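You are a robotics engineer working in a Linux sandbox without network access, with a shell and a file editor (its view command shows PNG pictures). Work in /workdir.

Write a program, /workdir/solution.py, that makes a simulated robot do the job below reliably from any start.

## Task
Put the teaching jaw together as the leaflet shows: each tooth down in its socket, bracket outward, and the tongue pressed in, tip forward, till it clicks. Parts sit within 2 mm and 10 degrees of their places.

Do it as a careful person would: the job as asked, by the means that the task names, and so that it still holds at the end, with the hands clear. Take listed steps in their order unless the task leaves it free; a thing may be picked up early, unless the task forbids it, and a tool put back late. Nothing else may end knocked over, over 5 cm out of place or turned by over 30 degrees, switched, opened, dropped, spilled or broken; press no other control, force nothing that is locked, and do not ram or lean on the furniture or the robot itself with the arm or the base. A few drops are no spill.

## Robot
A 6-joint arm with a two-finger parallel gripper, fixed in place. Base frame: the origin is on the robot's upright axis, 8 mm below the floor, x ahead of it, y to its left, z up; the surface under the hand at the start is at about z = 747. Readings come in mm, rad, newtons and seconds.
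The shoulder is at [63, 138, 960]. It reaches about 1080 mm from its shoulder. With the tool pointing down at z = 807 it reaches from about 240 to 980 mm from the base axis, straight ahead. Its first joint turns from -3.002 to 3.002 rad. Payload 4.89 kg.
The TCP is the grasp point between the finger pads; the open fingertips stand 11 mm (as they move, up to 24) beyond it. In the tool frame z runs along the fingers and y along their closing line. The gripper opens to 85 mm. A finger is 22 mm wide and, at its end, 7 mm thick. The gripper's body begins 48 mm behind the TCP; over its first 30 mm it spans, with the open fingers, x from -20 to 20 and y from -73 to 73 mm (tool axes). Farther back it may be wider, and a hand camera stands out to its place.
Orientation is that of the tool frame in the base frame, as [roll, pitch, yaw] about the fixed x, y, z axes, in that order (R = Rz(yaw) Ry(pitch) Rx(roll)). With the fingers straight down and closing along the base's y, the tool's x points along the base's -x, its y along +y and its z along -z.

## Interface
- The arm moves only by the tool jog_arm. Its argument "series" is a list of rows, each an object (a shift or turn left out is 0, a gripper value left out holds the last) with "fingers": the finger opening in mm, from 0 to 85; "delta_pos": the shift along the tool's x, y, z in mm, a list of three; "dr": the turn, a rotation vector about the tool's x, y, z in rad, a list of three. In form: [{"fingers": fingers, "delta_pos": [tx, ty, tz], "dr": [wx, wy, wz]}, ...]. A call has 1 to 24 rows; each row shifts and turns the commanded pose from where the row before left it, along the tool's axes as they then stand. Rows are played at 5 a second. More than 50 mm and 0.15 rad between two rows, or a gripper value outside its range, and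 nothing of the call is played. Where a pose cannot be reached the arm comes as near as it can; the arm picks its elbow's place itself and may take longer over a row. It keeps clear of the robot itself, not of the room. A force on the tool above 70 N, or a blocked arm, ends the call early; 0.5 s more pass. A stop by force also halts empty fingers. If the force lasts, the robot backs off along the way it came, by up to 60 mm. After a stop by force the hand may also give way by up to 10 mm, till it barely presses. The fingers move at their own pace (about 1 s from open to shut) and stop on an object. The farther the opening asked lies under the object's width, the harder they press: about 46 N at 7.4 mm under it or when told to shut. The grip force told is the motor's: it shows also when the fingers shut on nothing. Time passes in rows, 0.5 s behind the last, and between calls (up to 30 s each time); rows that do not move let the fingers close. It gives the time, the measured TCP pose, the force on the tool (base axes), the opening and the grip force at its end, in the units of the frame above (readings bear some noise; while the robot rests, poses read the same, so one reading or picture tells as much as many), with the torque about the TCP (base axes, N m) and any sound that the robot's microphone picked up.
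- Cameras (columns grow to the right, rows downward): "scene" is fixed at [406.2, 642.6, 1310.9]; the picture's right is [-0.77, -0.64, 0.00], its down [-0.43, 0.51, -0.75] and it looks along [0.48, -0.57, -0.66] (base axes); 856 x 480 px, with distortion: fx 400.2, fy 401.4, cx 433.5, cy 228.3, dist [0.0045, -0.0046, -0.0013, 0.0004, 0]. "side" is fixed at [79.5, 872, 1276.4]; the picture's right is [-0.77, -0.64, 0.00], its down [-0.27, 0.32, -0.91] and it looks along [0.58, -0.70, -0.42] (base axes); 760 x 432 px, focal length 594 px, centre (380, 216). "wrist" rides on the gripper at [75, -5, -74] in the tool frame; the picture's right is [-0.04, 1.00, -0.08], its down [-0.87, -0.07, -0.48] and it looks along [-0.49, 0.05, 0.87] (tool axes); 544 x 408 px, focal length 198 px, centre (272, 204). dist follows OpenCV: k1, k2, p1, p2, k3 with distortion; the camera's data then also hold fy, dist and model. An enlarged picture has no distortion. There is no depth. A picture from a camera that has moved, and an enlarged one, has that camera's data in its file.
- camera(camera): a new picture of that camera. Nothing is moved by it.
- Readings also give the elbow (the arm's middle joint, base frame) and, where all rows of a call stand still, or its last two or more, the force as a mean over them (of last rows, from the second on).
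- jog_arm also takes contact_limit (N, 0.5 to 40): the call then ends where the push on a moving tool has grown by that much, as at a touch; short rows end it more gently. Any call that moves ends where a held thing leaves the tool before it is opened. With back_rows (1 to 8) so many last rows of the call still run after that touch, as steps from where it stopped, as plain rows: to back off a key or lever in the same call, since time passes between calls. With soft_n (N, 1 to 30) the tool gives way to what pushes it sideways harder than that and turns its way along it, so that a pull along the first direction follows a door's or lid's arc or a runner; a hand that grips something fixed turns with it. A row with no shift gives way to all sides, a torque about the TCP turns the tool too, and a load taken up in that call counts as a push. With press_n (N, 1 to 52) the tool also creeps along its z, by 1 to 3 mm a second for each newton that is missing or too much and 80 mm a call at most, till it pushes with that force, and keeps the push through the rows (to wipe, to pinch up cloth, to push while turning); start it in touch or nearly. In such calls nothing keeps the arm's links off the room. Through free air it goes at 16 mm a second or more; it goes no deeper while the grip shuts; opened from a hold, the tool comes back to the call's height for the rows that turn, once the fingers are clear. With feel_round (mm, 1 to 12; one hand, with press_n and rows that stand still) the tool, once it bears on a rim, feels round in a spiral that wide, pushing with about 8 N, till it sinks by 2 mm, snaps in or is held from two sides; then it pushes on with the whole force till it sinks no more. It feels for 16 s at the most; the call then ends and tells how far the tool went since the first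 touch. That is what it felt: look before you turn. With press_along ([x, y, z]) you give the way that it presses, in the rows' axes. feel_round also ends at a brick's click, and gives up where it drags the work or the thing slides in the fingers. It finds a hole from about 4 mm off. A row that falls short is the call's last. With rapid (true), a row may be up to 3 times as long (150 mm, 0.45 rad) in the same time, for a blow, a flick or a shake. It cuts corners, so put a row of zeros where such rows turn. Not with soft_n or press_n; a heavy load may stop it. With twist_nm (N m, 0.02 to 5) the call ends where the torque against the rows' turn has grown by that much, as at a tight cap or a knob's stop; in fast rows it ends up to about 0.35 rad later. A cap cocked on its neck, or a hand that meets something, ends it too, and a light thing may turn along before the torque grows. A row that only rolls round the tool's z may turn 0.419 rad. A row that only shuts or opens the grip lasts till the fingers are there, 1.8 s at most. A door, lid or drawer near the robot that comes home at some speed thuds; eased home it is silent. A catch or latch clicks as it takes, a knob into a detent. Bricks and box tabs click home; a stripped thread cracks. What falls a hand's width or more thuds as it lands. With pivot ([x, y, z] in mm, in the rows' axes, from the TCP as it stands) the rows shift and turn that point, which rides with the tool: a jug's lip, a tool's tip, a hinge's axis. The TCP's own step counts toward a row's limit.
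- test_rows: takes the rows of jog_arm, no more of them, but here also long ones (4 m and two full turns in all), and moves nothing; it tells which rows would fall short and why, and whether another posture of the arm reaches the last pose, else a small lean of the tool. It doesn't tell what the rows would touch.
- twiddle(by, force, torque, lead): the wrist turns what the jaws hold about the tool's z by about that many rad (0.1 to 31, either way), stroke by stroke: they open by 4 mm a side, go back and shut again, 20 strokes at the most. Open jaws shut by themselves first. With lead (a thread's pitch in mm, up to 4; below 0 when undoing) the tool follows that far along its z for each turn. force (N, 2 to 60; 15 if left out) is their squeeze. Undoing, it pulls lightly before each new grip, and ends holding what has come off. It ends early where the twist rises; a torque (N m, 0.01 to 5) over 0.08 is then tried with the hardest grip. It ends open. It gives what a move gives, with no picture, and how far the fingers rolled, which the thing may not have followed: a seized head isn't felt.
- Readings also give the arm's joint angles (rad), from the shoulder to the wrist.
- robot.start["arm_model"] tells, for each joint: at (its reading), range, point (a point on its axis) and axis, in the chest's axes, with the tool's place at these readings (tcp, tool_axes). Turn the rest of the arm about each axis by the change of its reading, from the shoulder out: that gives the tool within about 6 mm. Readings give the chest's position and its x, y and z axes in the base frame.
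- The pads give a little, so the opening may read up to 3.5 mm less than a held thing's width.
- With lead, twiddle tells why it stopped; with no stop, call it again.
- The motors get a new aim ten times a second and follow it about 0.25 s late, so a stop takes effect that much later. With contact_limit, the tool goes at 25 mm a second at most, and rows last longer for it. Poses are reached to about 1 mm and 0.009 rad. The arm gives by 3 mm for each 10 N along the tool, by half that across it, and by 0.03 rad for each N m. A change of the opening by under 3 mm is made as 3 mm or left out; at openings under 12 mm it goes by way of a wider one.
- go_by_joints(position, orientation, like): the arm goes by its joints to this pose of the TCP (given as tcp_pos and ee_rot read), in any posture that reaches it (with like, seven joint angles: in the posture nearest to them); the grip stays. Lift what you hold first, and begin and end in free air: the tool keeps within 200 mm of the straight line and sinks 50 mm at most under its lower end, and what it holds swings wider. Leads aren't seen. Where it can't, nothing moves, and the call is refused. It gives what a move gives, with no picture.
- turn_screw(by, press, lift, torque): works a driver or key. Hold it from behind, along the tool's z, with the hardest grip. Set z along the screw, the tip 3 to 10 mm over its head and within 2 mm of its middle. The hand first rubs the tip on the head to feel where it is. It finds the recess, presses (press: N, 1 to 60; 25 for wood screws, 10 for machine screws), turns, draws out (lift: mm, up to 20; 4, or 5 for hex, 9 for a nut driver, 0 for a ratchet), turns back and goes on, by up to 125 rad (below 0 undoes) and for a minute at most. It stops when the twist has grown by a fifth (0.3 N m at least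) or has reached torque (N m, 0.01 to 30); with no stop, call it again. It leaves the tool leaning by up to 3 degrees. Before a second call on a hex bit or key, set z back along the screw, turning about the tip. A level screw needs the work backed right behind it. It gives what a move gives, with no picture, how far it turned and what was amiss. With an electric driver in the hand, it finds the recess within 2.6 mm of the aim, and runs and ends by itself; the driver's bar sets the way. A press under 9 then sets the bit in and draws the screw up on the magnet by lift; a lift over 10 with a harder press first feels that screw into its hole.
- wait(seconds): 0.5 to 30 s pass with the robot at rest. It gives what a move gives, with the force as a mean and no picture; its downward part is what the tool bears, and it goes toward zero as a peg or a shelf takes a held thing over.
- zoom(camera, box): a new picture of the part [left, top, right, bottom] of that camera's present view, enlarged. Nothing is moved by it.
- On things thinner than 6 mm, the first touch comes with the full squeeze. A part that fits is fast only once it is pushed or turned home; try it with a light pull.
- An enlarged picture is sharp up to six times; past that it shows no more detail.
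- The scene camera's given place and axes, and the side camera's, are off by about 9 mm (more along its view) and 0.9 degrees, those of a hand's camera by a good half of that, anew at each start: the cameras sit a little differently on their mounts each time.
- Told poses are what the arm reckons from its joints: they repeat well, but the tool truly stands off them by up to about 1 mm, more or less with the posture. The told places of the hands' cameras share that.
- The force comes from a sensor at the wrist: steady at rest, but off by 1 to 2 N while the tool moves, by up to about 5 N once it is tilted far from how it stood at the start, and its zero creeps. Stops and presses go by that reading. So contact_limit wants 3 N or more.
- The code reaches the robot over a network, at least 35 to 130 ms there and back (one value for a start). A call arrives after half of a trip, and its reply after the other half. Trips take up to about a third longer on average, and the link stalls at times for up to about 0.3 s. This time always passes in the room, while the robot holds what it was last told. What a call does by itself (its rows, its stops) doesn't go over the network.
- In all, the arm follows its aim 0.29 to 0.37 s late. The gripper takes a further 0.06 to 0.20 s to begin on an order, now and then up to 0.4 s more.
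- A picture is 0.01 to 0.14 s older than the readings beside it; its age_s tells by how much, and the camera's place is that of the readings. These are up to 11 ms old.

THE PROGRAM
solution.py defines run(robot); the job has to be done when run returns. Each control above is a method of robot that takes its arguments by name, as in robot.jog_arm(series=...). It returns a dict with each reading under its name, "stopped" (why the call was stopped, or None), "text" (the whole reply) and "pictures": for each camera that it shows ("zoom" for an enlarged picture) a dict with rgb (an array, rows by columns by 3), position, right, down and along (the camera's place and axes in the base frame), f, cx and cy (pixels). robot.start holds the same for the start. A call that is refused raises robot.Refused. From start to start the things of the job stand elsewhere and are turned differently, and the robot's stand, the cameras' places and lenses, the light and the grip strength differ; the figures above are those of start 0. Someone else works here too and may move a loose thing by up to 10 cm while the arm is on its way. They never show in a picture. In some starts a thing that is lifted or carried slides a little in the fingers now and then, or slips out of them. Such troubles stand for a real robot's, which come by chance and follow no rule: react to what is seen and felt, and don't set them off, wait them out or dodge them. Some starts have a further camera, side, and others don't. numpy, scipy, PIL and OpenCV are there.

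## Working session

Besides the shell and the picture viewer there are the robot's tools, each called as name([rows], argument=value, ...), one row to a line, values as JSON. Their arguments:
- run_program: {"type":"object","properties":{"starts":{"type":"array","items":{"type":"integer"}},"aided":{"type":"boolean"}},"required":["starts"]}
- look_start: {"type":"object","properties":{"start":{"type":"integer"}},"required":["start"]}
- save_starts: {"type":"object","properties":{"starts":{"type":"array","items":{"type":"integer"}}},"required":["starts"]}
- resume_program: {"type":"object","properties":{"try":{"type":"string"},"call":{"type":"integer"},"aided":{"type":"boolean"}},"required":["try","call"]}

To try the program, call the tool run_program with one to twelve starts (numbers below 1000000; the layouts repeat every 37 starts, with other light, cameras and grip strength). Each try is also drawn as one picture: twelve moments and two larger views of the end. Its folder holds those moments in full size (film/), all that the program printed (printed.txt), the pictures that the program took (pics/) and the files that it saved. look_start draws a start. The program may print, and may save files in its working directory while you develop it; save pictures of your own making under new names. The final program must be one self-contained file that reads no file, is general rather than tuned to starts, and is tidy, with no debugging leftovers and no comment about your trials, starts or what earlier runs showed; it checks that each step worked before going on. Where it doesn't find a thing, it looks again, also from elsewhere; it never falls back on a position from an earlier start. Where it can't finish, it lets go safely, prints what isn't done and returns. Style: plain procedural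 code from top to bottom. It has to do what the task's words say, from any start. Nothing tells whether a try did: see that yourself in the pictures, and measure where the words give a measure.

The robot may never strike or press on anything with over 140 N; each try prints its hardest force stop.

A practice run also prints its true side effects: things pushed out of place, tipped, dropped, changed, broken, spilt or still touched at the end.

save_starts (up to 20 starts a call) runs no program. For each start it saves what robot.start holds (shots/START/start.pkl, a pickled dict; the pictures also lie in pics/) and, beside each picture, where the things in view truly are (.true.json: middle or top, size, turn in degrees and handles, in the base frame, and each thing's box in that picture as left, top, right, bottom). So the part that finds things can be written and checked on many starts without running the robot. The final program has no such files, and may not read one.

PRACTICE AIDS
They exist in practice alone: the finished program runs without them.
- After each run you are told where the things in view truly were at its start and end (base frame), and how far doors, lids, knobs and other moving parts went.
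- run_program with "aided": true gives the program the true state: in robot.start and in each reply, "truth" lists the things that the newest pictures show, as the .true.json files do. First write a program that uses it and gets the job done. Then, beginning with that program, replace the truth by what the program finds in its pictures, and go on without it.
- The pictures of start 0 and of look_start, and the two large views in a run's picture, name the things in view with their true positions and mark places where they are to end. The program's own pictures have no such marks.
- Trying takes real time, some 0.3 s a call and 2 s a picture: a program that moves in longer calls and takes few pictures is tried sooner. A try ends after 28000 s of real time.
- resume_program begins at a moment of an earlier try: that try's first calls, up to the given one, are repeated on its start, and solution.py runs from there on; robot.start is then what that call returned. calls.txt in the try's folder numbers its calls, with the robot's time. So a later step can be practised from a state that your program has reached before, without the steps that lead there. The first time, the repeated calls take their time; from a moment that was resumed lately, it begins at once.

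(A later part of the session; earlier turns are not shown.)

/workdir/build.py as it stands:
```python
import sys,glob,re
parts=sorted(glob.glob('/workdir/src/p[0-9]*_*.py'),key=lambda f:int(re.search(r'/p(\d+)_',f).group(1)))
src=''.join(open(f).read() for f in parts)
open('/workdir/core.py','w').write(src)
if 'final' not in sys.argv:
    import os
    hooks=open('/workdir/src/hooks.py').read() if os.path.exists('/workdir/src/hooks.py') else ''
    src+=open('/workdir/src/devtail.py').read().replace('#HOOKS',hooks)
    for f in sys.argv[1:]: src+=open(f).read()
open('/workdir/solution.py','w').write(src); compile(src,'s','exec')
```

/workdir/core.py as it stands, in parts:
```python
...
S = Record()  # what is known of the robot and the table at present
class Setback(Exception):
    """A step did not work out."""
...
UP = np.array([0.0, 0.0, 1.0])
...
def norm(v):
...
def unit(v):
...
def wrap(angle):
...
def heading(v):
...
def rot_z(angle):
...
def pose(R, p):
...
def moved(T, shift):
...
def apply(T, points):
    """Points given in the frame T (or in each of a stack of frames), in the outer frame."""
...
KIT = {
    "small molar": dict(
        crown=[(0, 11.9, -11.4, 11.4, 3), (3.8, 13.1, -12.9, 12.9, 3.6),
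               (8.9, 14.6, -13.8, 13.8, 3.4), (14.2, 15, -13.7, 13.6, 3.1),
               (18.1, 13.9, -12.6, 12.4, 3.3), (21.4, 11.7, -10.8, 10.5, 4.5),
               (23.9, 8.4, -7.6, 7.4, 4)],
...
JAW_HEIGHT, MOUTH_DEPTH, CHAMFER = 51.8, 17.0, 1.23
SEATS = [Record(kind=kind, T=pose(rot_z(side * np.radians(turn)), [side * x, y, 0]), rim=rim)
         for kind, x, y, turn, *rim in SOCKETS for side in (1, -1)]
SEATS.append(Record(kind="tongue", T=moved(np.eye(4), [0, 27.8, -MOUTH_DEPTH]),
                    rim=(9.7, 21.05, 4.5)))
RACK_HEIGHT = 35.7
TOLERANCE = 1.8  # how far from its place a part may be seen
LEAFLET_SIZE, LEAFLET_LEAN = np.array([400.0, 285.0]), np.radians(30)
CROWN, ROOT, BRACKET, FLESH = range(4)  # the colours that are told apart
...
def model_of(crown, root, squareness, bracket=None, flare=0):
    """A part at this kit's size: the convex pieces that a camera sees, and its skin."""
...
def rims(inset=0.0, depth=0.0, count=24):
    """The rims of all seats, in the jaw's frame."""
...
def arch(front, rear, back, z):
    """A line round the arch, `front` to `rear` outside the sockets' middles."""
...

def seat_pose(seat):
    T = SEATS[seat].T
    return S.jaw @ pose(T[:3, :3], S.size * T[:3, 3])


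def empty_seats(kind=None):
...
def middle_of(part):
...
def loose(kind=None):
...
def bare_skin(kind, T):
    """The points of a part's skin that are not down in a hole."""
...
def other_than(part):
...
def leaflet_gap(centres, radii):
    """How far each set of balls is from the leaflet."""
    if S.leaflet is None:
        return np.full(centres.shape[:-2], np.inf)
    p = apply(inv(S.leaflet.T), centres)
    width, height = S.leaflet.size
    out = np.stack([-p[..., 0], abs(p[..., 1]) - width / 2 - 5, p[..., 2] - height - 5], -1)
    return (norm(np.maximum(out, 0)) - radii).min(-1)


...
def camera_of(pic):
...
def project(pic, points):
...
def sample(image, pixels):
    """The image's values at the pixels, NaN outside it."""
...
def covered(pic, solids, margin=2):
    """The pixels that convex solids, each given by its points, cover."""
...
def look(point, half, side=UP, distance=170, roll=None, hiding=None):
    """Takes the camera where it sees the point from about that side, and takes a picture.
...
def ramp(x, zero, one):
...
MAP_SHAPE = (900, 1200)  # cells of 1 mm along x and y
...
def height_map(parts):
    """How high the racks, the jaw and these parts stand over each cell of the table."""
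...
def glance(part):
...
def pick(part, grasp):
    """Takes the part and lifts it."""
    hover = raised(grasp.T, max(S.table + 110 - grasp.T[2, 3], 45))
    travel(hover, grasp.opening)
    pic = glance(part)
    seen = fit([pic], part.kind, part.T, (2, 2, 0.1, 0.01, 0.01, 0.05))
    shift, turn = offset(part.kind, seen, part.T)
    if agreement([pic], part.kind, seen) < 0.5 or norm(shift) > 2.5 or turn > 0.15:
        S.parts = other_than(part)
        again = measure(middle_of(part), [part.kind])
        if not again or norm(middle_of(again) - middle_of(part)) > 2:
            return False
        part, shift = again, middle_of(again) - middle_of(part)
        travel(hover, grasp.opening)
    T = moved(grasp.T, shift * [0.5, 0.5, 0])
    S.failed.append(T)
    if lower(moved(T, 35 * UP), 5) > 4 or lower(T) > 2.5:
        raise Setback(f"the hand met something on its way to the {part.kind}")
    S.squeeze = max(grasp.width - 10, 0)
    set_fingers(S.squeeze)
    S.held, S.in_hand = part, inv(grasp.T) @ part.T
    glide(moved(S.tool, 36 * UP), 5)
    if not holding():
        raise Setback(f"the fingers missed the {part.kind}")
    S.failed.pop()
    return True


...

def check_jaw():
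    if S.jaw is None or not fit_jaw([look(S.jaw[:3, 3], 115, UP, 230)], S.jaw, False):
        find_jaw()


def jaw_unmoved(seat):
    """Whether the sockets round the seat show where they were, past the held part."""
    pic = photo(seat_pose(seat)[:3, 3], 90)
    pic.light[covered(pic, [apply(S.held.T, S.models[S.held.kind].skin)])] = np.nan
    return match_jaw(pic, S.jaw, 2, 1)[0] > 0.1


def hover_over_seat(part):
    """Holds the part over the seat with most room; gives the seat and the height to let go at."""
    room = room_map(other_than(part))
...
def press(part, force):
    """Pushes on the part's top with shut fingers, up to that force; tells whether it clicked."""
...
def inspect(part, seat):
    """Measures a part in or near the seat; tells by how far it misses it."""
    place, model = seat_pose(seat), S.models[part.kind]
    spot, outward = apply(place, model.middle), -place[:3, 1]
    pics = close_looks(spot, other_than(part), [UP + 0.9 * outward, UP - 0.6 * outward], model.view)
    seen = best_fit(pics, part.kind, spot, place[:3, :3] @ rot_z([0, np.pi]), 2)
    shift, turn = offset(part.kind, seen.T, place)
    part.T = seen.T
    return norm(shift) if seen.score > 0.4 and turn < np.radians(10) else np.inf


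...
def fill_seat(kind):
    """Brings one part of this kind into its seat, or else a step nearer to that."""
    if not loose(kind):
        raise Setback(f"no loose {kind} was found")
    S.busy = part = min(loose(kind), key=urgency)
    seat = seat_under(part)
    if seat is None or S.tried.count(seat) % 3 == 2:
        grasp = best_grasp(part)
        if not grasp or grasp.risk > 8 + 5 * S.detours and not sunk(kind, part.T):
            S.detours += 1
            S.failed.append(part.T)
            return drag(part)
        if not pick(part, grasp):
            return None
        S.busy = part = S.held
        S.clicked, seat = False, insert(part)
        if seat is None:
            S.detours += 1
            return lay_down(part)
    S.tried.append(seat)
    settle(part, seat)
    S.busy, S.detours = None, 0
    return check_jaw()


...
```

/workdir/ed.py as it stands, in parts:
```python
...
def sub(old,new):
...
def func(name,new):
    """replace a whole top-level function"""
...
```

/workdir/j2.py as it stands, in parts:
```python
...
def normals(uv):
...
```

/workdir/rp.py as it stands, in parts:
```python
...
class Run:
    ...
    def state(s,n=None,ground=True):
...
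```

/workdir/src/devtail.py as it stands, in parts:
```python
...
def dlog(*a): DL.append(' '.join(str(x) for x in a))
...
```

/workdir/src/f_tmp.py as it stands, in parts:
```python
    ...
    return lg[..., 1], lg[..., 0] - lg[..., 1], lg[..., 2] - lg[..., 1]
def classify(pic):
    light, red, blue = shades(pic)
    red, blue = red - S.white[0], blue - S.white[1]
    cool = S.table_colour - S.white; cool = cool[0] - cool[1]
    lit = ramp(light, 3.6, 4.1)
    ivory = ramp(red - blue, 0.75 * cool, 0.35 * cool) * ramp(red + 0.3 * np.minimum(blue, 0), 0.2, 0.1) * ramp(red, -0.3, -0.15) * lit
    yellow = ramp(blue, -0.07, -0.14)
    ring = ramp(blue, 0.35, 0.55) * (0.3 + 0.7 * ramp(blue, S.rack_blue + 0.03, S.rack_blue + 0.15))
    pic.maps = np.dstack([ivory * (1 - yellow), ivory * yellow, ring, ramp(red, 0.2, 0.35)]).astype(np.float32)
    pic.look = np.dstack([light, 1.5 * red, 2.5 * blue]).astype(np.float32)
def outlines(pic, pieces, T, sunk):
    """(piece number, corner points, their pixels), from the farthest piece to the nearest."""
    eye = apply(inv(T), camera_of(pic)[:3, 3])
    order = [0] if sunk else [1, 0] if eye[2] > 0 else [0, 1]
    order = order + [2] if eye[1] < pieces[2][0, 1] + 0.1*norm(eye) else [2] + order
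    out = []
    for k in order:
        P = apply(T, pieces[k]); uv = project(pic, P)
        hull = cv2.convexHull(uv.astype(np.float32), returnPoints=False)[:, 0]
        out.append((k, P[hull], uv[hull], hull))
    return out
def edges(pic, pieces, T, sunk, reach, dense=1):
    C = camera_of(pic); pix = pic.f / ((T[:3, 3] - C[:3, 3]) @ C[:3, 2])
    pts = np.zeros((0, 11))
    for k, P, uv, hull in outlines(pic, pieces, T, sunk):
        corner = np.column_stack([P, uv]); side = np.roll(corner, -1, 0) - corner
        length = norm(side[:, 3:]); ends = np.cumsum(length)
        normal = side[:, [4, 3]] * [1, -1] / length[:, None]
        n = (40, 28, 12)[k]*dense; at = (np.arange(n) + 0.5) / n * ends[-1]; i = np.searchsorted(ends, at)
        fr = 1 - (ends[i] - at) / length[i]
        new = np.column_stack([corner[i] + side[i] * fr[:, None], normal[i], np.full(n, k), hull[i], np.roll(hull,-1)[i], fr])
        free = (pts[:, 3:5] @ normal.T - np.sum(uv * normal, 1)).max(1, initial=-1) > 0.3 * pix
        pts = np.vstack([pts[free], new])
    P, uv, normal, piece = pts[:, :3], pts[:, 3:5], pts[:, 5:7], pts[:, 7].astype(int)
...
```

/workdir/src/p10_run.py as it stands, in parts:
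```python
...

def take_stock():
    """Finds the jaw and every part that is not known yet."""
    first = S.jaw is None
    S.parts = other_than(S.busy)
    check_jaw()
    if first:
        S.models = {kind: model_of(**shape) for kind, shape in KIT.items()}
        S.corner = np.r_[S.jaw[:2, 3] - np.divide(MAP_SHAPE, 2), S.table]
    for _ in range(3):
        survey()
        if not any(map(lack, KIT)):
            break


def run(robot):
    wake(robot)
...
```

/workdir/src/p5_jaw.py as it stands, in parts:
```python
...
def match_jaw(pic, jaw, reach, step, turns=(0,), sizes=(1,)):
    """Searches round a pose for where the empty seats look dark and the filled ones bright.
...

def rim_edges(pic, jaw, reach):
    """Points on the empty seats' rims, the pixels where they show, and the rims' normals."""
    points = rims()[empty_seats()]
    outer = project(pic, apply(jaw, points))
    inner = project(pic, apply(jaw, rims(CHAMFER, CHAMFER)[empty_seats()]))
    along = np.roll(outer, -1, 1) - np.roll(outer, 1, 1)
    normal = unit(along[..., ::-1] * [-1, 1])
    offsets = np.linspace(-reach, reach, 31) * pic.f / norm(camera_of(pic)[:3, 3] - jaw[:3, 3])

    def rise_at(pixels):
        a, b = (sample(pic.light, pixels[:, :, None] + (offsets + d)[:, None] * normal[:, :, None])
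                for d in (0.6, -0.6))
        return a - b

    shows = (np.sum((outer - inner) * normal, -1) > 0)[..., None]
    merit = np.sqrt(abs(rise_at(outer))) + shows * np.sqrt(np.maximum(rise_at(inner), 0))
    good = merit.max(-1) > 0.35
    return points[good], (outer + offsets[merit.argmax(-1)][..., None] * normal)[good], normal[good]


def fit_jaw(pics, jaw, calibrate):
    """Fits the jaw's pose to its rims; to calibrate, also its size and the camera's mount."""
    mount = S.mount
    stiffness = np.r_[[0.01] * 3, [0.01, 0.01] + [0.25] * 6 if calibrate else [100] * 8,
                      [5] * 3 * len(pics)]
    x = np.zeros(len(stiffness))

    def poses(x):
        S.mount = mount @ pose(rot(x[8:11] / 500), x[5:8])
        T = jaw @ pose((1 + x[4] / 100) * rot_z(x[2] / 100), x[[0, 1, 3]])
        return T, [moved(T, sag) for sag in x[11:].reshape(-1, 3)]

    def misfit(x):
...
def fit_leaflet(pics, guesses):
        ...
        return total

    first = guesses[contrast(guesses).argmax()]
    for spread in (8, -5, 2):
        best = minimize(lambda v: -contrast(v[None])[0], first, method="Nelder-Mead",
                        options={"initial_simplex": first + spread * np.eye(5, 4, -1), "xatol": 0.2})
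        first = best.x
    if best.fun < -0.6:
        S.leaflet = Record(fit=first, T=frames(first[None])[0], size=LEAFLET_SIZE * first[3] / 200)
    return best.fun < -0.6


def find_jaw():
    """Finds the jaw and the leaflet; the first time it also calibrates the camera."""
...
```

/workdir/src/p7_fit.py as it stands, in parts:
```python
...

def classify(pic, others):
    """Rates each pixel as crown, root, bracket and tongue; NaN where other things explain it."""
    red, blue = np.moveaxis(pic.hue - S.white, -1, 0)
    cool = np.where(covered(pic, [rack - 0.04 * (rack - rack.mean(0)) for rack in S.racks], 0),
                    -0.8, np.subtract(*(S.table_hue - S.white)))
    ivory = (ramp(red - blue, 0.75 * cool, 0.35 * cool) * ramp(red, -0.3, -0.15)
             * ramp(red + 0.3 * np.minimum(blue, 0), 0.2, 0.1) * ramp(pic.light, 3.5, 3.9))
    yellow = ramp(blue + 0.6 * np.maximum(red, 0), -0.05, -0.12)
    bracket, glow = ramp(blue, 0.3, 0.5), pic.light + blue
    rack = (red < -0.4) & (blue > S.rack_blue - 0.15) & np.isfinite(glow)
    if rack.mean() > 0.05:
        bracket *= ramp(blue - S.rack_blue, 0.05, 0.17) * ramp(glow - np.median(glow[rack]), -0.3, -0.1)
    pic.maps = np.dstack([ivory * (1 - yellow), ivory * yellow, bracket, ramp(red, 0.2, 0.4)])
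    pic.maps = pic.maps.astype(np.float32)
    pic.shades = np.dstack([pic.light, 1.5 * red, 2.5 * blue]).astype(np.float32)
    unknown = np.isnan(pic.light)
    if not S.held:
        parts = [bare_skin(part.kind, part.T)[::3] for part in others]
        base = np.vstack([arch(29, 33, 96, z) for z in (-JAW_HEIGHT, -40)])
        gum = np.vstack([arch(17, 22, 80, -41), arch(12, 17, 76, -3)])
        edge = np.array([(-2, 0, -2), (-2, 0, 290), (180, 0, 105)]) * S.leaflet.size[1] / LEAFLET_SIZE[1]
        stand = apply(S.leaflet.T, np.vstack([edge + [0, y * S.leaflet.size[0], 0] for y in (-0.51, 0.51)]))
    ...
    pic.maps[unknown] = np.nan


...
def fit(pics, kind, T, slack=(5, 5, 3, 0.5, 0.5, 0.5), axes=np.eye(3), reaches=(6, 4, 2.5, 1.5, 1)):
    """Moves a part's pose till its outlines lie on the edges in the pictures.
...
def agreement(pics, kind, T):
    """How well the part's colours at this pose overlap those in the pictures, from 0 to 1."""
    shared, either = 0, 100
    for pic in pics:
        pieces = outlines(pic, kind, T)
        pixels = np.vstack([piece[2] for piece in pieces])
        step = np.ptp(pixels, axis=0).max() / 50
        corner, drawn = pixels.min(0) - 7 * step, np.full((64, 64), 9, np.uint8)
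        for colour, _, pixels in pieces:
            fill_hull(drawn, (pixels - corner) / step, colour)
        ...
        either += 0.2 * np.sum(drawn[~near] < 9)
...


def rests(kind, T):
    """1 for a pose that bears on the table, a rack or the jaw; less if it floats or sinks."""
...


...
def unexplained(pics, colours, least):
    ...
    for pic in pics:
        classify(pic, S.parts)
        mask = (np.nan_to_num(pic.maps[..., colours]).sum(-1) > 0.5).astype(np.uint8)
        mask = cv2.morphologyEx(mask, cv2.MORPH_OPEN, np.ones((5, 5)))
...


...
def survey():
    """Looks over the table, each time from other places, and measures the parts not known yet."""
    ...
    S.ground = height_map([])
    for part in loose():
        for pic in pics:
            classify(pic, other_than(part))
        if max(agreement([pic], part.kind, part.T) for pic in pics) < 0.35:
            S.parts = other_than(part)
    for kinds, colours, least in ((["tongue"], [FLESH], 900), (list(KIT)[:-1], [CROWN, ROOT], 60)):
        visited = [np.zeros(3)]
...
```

View /workdir/tmp/a.png

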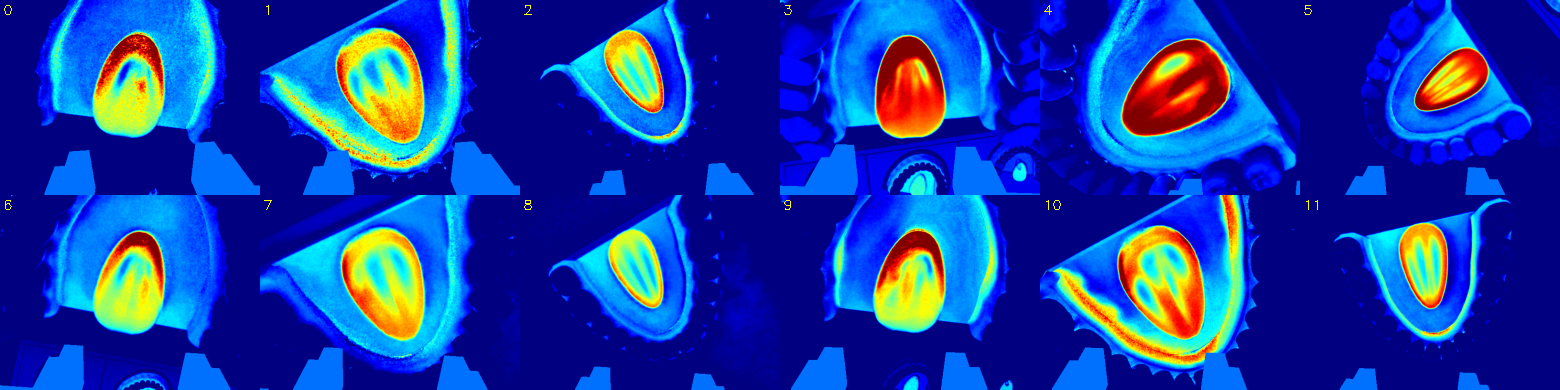

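```bash
cd /workdir && python3 - <<'E'
from ed import *
func('classify','''
def classify(pic):
    """Rates each pixel as crown, root, bracket and tongue."""
    red, blue = np.moveaxis(pic.hue - S.white, -1, 0)
    on_rack = covered(pic, [rack - 0.04 * (rack - rack.mean(0)) for rack in S.racks], 0)
    cool = np.where(on_rack, -0.8, np.subtract(*(S.table_hue - S.white)))
    ivory = (ramp(red - blue, 0.75 * cool, 0.35 * cool) * ramp(red, -0.3, -0.15)
             * ramp(red + 0.3 * np.minimum(blue, 0), 0.2, 0.1) * ramp(pic.light, 3.5, 3.9))
    yellow = ramp(blue + 0.6 * np.maximum(red, 0), -0.05, -0.12)
    bracket, glow = ramp(blue, 0.3, 0.5), pic.light + blue
    blue_rack = (red < -0.4) & (blue > S.rack_blue - 0.15) & np.isfinite(glow)
    if blue_rack.mean() > 0.05:
        bracket *= ramp(blue - S.rack_blue, 0.05, 0.17)
        bracket *= ramp(glow - np.median(glow[blue_rack]), -0.3, -0.1)
    flesh, vivid = ramp(red, 0.2, 0.4), red + 0.52 * pic.light
    on_jaw = covered(pic, [gum_hull()]) & (red > 0.3) & np.isfinite(vivid)
    if on_jaw.any() and not S.held:
        flesh[on_jaw] *= ramp(vivid[on_jaw] - np.percentile(vivid[on_jaw], 35), 0.09, 0.17)
    pic.rated = np.dstack([ivory * (1 - yellow), ivory * yellow, bracket, flesh]).astype(np.float32)
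    pic.rated[np.isnan(pic.light)] = np.nan
    pic.maps = pic.rated
    pic.shades = np.dstack([pic.light, 1.5 * red, 2.5 * blue]).astype(np.float32)


def blank(pic, parts):
    """Blanks the pixels that these parts, the jaw's foot and the leaflet account for."""
    foot = np.vstack([arch(29, 33, 96, z) for z in (-JAW_HEIGHT, -40)])
    side = np.array([(-2, 204, -2), (-2, 204, 290), (180, 204, 105)])
    stand = apply(S.leaflet.T, np.vstack([side, side * [1, -1, 1]]) * S.leaflet.size)
    known = covered(pic, [bare_skin(part.kind, part.T)[::3] for part in parts], 4)
    known |= covered(pic, [foot, stand]) & ~covered(pic, [gum_hull()], 0)
    pic.maps = np.where(known[..., None], np.nan, pic.rated)
''')
sub('''def seat_pose(seat):''','''def gum_hull():
    return np.vstack([arch(17, 22, 80, -41), arch(12, 17, 76, -3)])


def seat_pose(seat):''')
sub("size=LEAFLET_SIZE * first[3] / 200)","size=first[3] / 200)")
sub("width, height = S.leaflet.size","width, height = LEAFLET_SIZE * S.leaflet.size")
sub("""    for pic in pics:
        classify(pic, others)
""","""    for pic in pics:
        classify(pic)
        blank(pic, others)
""")
sub("        classify(pic, S.parts)\n","        blank(pic, S.parts)\n")
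sub("""    for part in loose():
        for pic in pics:
            classify(pic, other_than(part))
        if max(agreement([pic], part.kind, part.T) for pic in pics) < 0.35:
            S.parts = other_than(part)
""","""    for pic in pics:
        classify(pic)
    for part in loose():
        if max(presence(pic, part) for pic in pics) < 0.35:
            S.parts = other_than(part)
""")
sub('''def rests(kind, T):''','''def presence(pic, part):
    blank(pic, other_than(part))
    return agreement([pic], part.kind, part.T)


def rests(kind, T):''')
sub("""    classify(pic, other_than(part))
    return pic""","""    classify(pic)
    return pic""")
sub("""    pic = glance(part)
    seen = fit""","""    pic = glance(part)
    blank(pic, other_than(part))
    seen = fit""")
sub("[0, 27.8, -MOUTH_DEPTH]),\n                    rim=(9.7, 21.05, 4.5)))","[0, 27.8, -MOUTH_DEPTH]),\n                    rim=(9.7, 21.05, 4.5)))")
func('rim_edges','''
def rim_edges(pic, jaw, reach):
    """Points on the open seats' rims, the pixels where they show, and the rims' normals."""
    outer, inner, around, within = (project(pic, apply(jaw, rims(*where)))
                                    for where in ((0, 0), (CHAMFER, CHAMFER), (-1.5, 0), (3, 0)))
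    along = np.roll(outer, -1, 1) - np.roll(outer, 1, 1)
    normal = unit(along[..., ::-1] * [-1, 1])
    offsets = np.linspace(-reach, reach, 31) * pic.f / norm(camera_of(pic)[:3, 3] - jaw[:3, 3])

    def rise_at(pixels):
        a, b = (sample(pic.light, pixels[:, :, None] + (offsets + d)[:, None] * normal[:, :, None])
                for d in (0.6, -0.6))
        return a - b

    shows = (np.sum((outer - inner) * normal, -1) > 0)[..., None]
    merit = np.sqrt(abs(rise_at(outer))) + shows * np.sqrt(np.maximum(rise_at(inner), 0))
    hollow = (sample(pic.light, around) - sample(pic.light, within) > 0.1).mean(1) > 0.5
    good = (merit.max(-1) > 0.35) & (hollow & np.isin(range(len(SEATS)), empty_seats()))[:, None]
    return rims()[good], (outer + offsets[merit.argmax(-1)][..., None] * normal)[good], normal[good]
''')
sub("""    stiffness = np.r_[[0.01] * 3, [0.01, 0.01] + [0.25] * 6 if calibrate else [100] * 8,
                      [5] * 3 * len(pics)]""","""    stiffness = np.r_[[0.01] * 5 + [0.25] * 6 if calibrate else [2] * 3 + [100] * 8,
                      [5] * 3 * len(pics)]""")
func('check_jaw','''
def check_jaw():
    """Makes sure of where the jaw stands and that the seated parts are still in it."""
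    pic = look(S.jaw[:3, 3], 115, UP, 230)
    if not fit_jaw([pic], S.jaw, False):
        find_jaw()
        pic = look(S.jaw[:3, 3], 115, UP, 230)
    S.ground = height_map([])
    classify(pic)
    for part in S.parts:
        if part.seat is not None and presence(pic, part) < 0.15 < visibility(pic, part):
            S.parts = other_than(part)
            raise Setback(f"a seated {part.kind} no longer shows")
''')
sub(" < 0.15 < visibility(pic, part):"," < 0.15:")
func('take_stock','''
def take_stock():
    """Finds the jaw and every part that is not known yet."""
    S.parts = other_than(S.busy)
    if S.white is None:
        find_jaw()
        S.models = {kind: model_of(**shape) for kind, shape in KIT.items()}
        S.corner = np.r_[S.jaw[:2, 3] - np.divide(MAP_SHAPE, 2), S.table]
    else:
        check_jaw()
    for _ in range(3):
        survey()
        if not any(map(lack, KIT)):
            break
''')
sub("""    return norm(shift) if seen.score > 0.4 and turn < np.radians(10) else np.inf""","""    if seen.score < 0.4 or turn > np.radians(10):
        return np.inf
    return max(abs(shift[2]), norm(shift) - ARM_ERROR)""")
sub("TOLERANCE = 1.8  # how far from its place a part may be seen\n","TOLERANCE, ARM_ERROR = 1.8, 1.0\n")
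E
python3 build.py && cat > k4.py <<'E'
from rp import *
import rp
for r in ('18_0','18_12','18_21','18_3'):
    R=Run(r); out=[]
    for n,L in enumerate(R.log):
        if 'check_jaw' in L['who'] and L['S']['white'] is not None:
            R.state(n); S.leaflet.size=S.leaflet.fit[3]/200; p=R.pic(n); j=S.jaw; ok=fit_jaw([p],S.jaw,False); classify(p)
            s=[presence(p,q) for q in S.parts if q.seat is not None]
            out.append('%s%.1f/%.2f/%.2f'%('' if ok else 'FAIL',norm(S.jaw[:3,3]-j[:3,3]),match_jaw(p,S.jaw,0,1)[0],min(s)))
    print(r,' '.join(out),np.round(s,2))
E
python3 k4.py
```

```text
18_0 0.3/0.36/0.65 0.3/0.36/0.68 0.1/0.37/0.76 0.1/0.37/0.69 0.2/0.37/0.72 0.1/0.36/0.57 0.2/0.36/0.64 0.2/0.37/0.67 0.1/0.37/0.72 0.1/0.36/0.58 0.1/0.37/0.71 0.1/0.37/0.46 0.2/0.37/0.71 0.2/0.36/0.27 0.0/0.34/0.65 [0.88 0.7  0.78 0.79 0.71 0.7  0.71 0.76 0.69 0.74 0.65 0.75 0.77 0.76 0.72]
18_12 0.0/0.36/0.82 0.2/0.36/0.72 0.0/0.36/0.80 0.1/0.36/0.73 0.2/0.37/0.78 0.3/0.37/0.77 0.2/0.36/0.66 0.1/0.37/0.66 0.2/0.37/0.73 0.2/0.37/0.73 0.1/0.37/0.67 0.1/0.37/0.71 0.2/0.37/0.69 0.4/0.37/0.73 0.1/0.37/0.67 0.0/0.35/0.63 [0.88 0.75 0.83 0.71 0.71 0.82 0.65 0.79 0.63 0.67 0.76 0.75 0.74 0.75 0.71]
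18_21 0.1/0.36/0.73 0.2/0.35/0.71 0.4/0.37/0.75 0.3/0.36/0.73 0.1/0.35/0.71 0.3/0.37/0.73 0.1/0.35/0.63 0.2/0.36/0.62 0.2/0.37/0.69 0.1/0.37/0.69 0.2/0.35/0.64 0.2/0.37/0.69 0.1/0.36/0.68 0.3/0.37/0.70 0.3/0.35/0.62 0.0/0.32/0.57 [0.57 0.79 0.64 0.73 0.71 0.66 0.67 0.76 0.7  0.82 0.78 0.65 0.74 0.76 0.67]
18_3 0.3/0.36/0.74 0.4/0.36/0.77 0.1/0.37/0.76 0.2/0.37/0.74 0.2/0.37/0.78 0.1/0.37/0.78 0.3/0.37/0.73 0.4/0.37/0.72 0.0/0.37/0.74 0.3/0.37/0.73 0.3/0.37/0.71 0.1/0.37/0.62 0.2/0.37/0.00 0.2/0.37/0.73 0.3/0.37/0.69 0.0/0.35/0.69 [0.87 0.77 0.83 0.8  0.75 0.77 0.69 0.69 0.79 0.8  0.77 0.81 0.82 0.7  0.74]
```

```bash
cd /workdir && python3 - <<'E'
from ed import *
func('check_jaw','''
def check_jaw():
    """Makes sure of where the jaw stands; gives a picture of it."""
    pic = look(S.jaw[:3, 3], 115, UP, 230)
    if not fit_jaw([pic], S.jaw, False):
        find_jaw()
        pic = look(S.jaw[:3, 3], 115, UP, 230)
    S.ground = height_map([])
    return pic


def check_seated():
    """Makes sure that no seated part has come out again."""
    pic = check_jaw()
    classify(pic)
    blank(pic, loose())
    for part in (part for part in S.parts if part.seat is not None):
        core = (bare_skin(part.kind, part.T) + middle_of(part)) / 2
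        shown = sample(pic.maps, project(pic, core))[:, list(S.models[part.kind].pieces)].sum(1)
        if np.mean(shown < 0.3) > 0.7:
            S.busy = part
            raise Setback(f"a seated {part.kind} no longer shows")
''')
sub("    return check_jaw()","    return check_seated()")
sub("T=moved(np.eye(4), [0, 27.8, -MOUTH_DEPTH]),\n                    rim=","T=moved(np.eye(4), [0, 27.8, -16.3]), rim=")
s=open('src/hooks.py').read()
s+='''
_rr = _run
def _run(robot):
    try: _rr(robot)
    finally:
        if TRUTH:
            look(S.jaw[:3, 3], 115, UP, 230); j = [t for t in TRUTH if 'jaw' in t['name']][0]; a = np.radians(j['yaw']); out = []
            J = pose(rot_z(a), j['centre']) @ moved(np.eye(4), np.array([0, 1.8, 25.9]) * S.size)
            for s in SEATS:
                sk = S.models[s.kind].skin; T = J @ pose(s.T[:3, :3], S.size * s.T[:3, 3]); c = apply(T, (sk.min(0) + sk.max(0)) / 2)
                t = min([t for t in TRUTH if s.kind in t['name']] or [j], key=lambda t: norm(t['centre'] - c))
                out.append((norm(t['centre'] - c), abs(np.degrees(wrap(heading(T[:, 0]) - np.radians(t['yaw'])))), t['tilt']))
            dlog('FINAL worst mm, yaw, tilt', np.max(out, 0))
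'''
open('src/hooks.py','w').write(s)
E
python3 build.py
cat > summ.sh <<'E'
#!/bin/bash
# summ.sh NNN
for d in $(ls -d runs/$1_start* | sort -V); do echo "== $d $(grep 'FINAL\|^cpu' $d/dlog.txt | tr '\n' ' ') laid $(grep -c '^lay_down' $d/dlog.txt) maxmiss $(grep '^inspect' $d/dlog.txt | head -n -2 | awk '{print $5}' | sort -g | tail -1)"; grep "best_drag\|MOVED\| NO \|  ! \|FAILED\|^press.*False\|WRONG.*s$\|Error" $d/dlog.txt | cut -c1-${2:-110} | head -${3:-14}; done
E
chmod +x summ.sh
```

```text
(no output)
```

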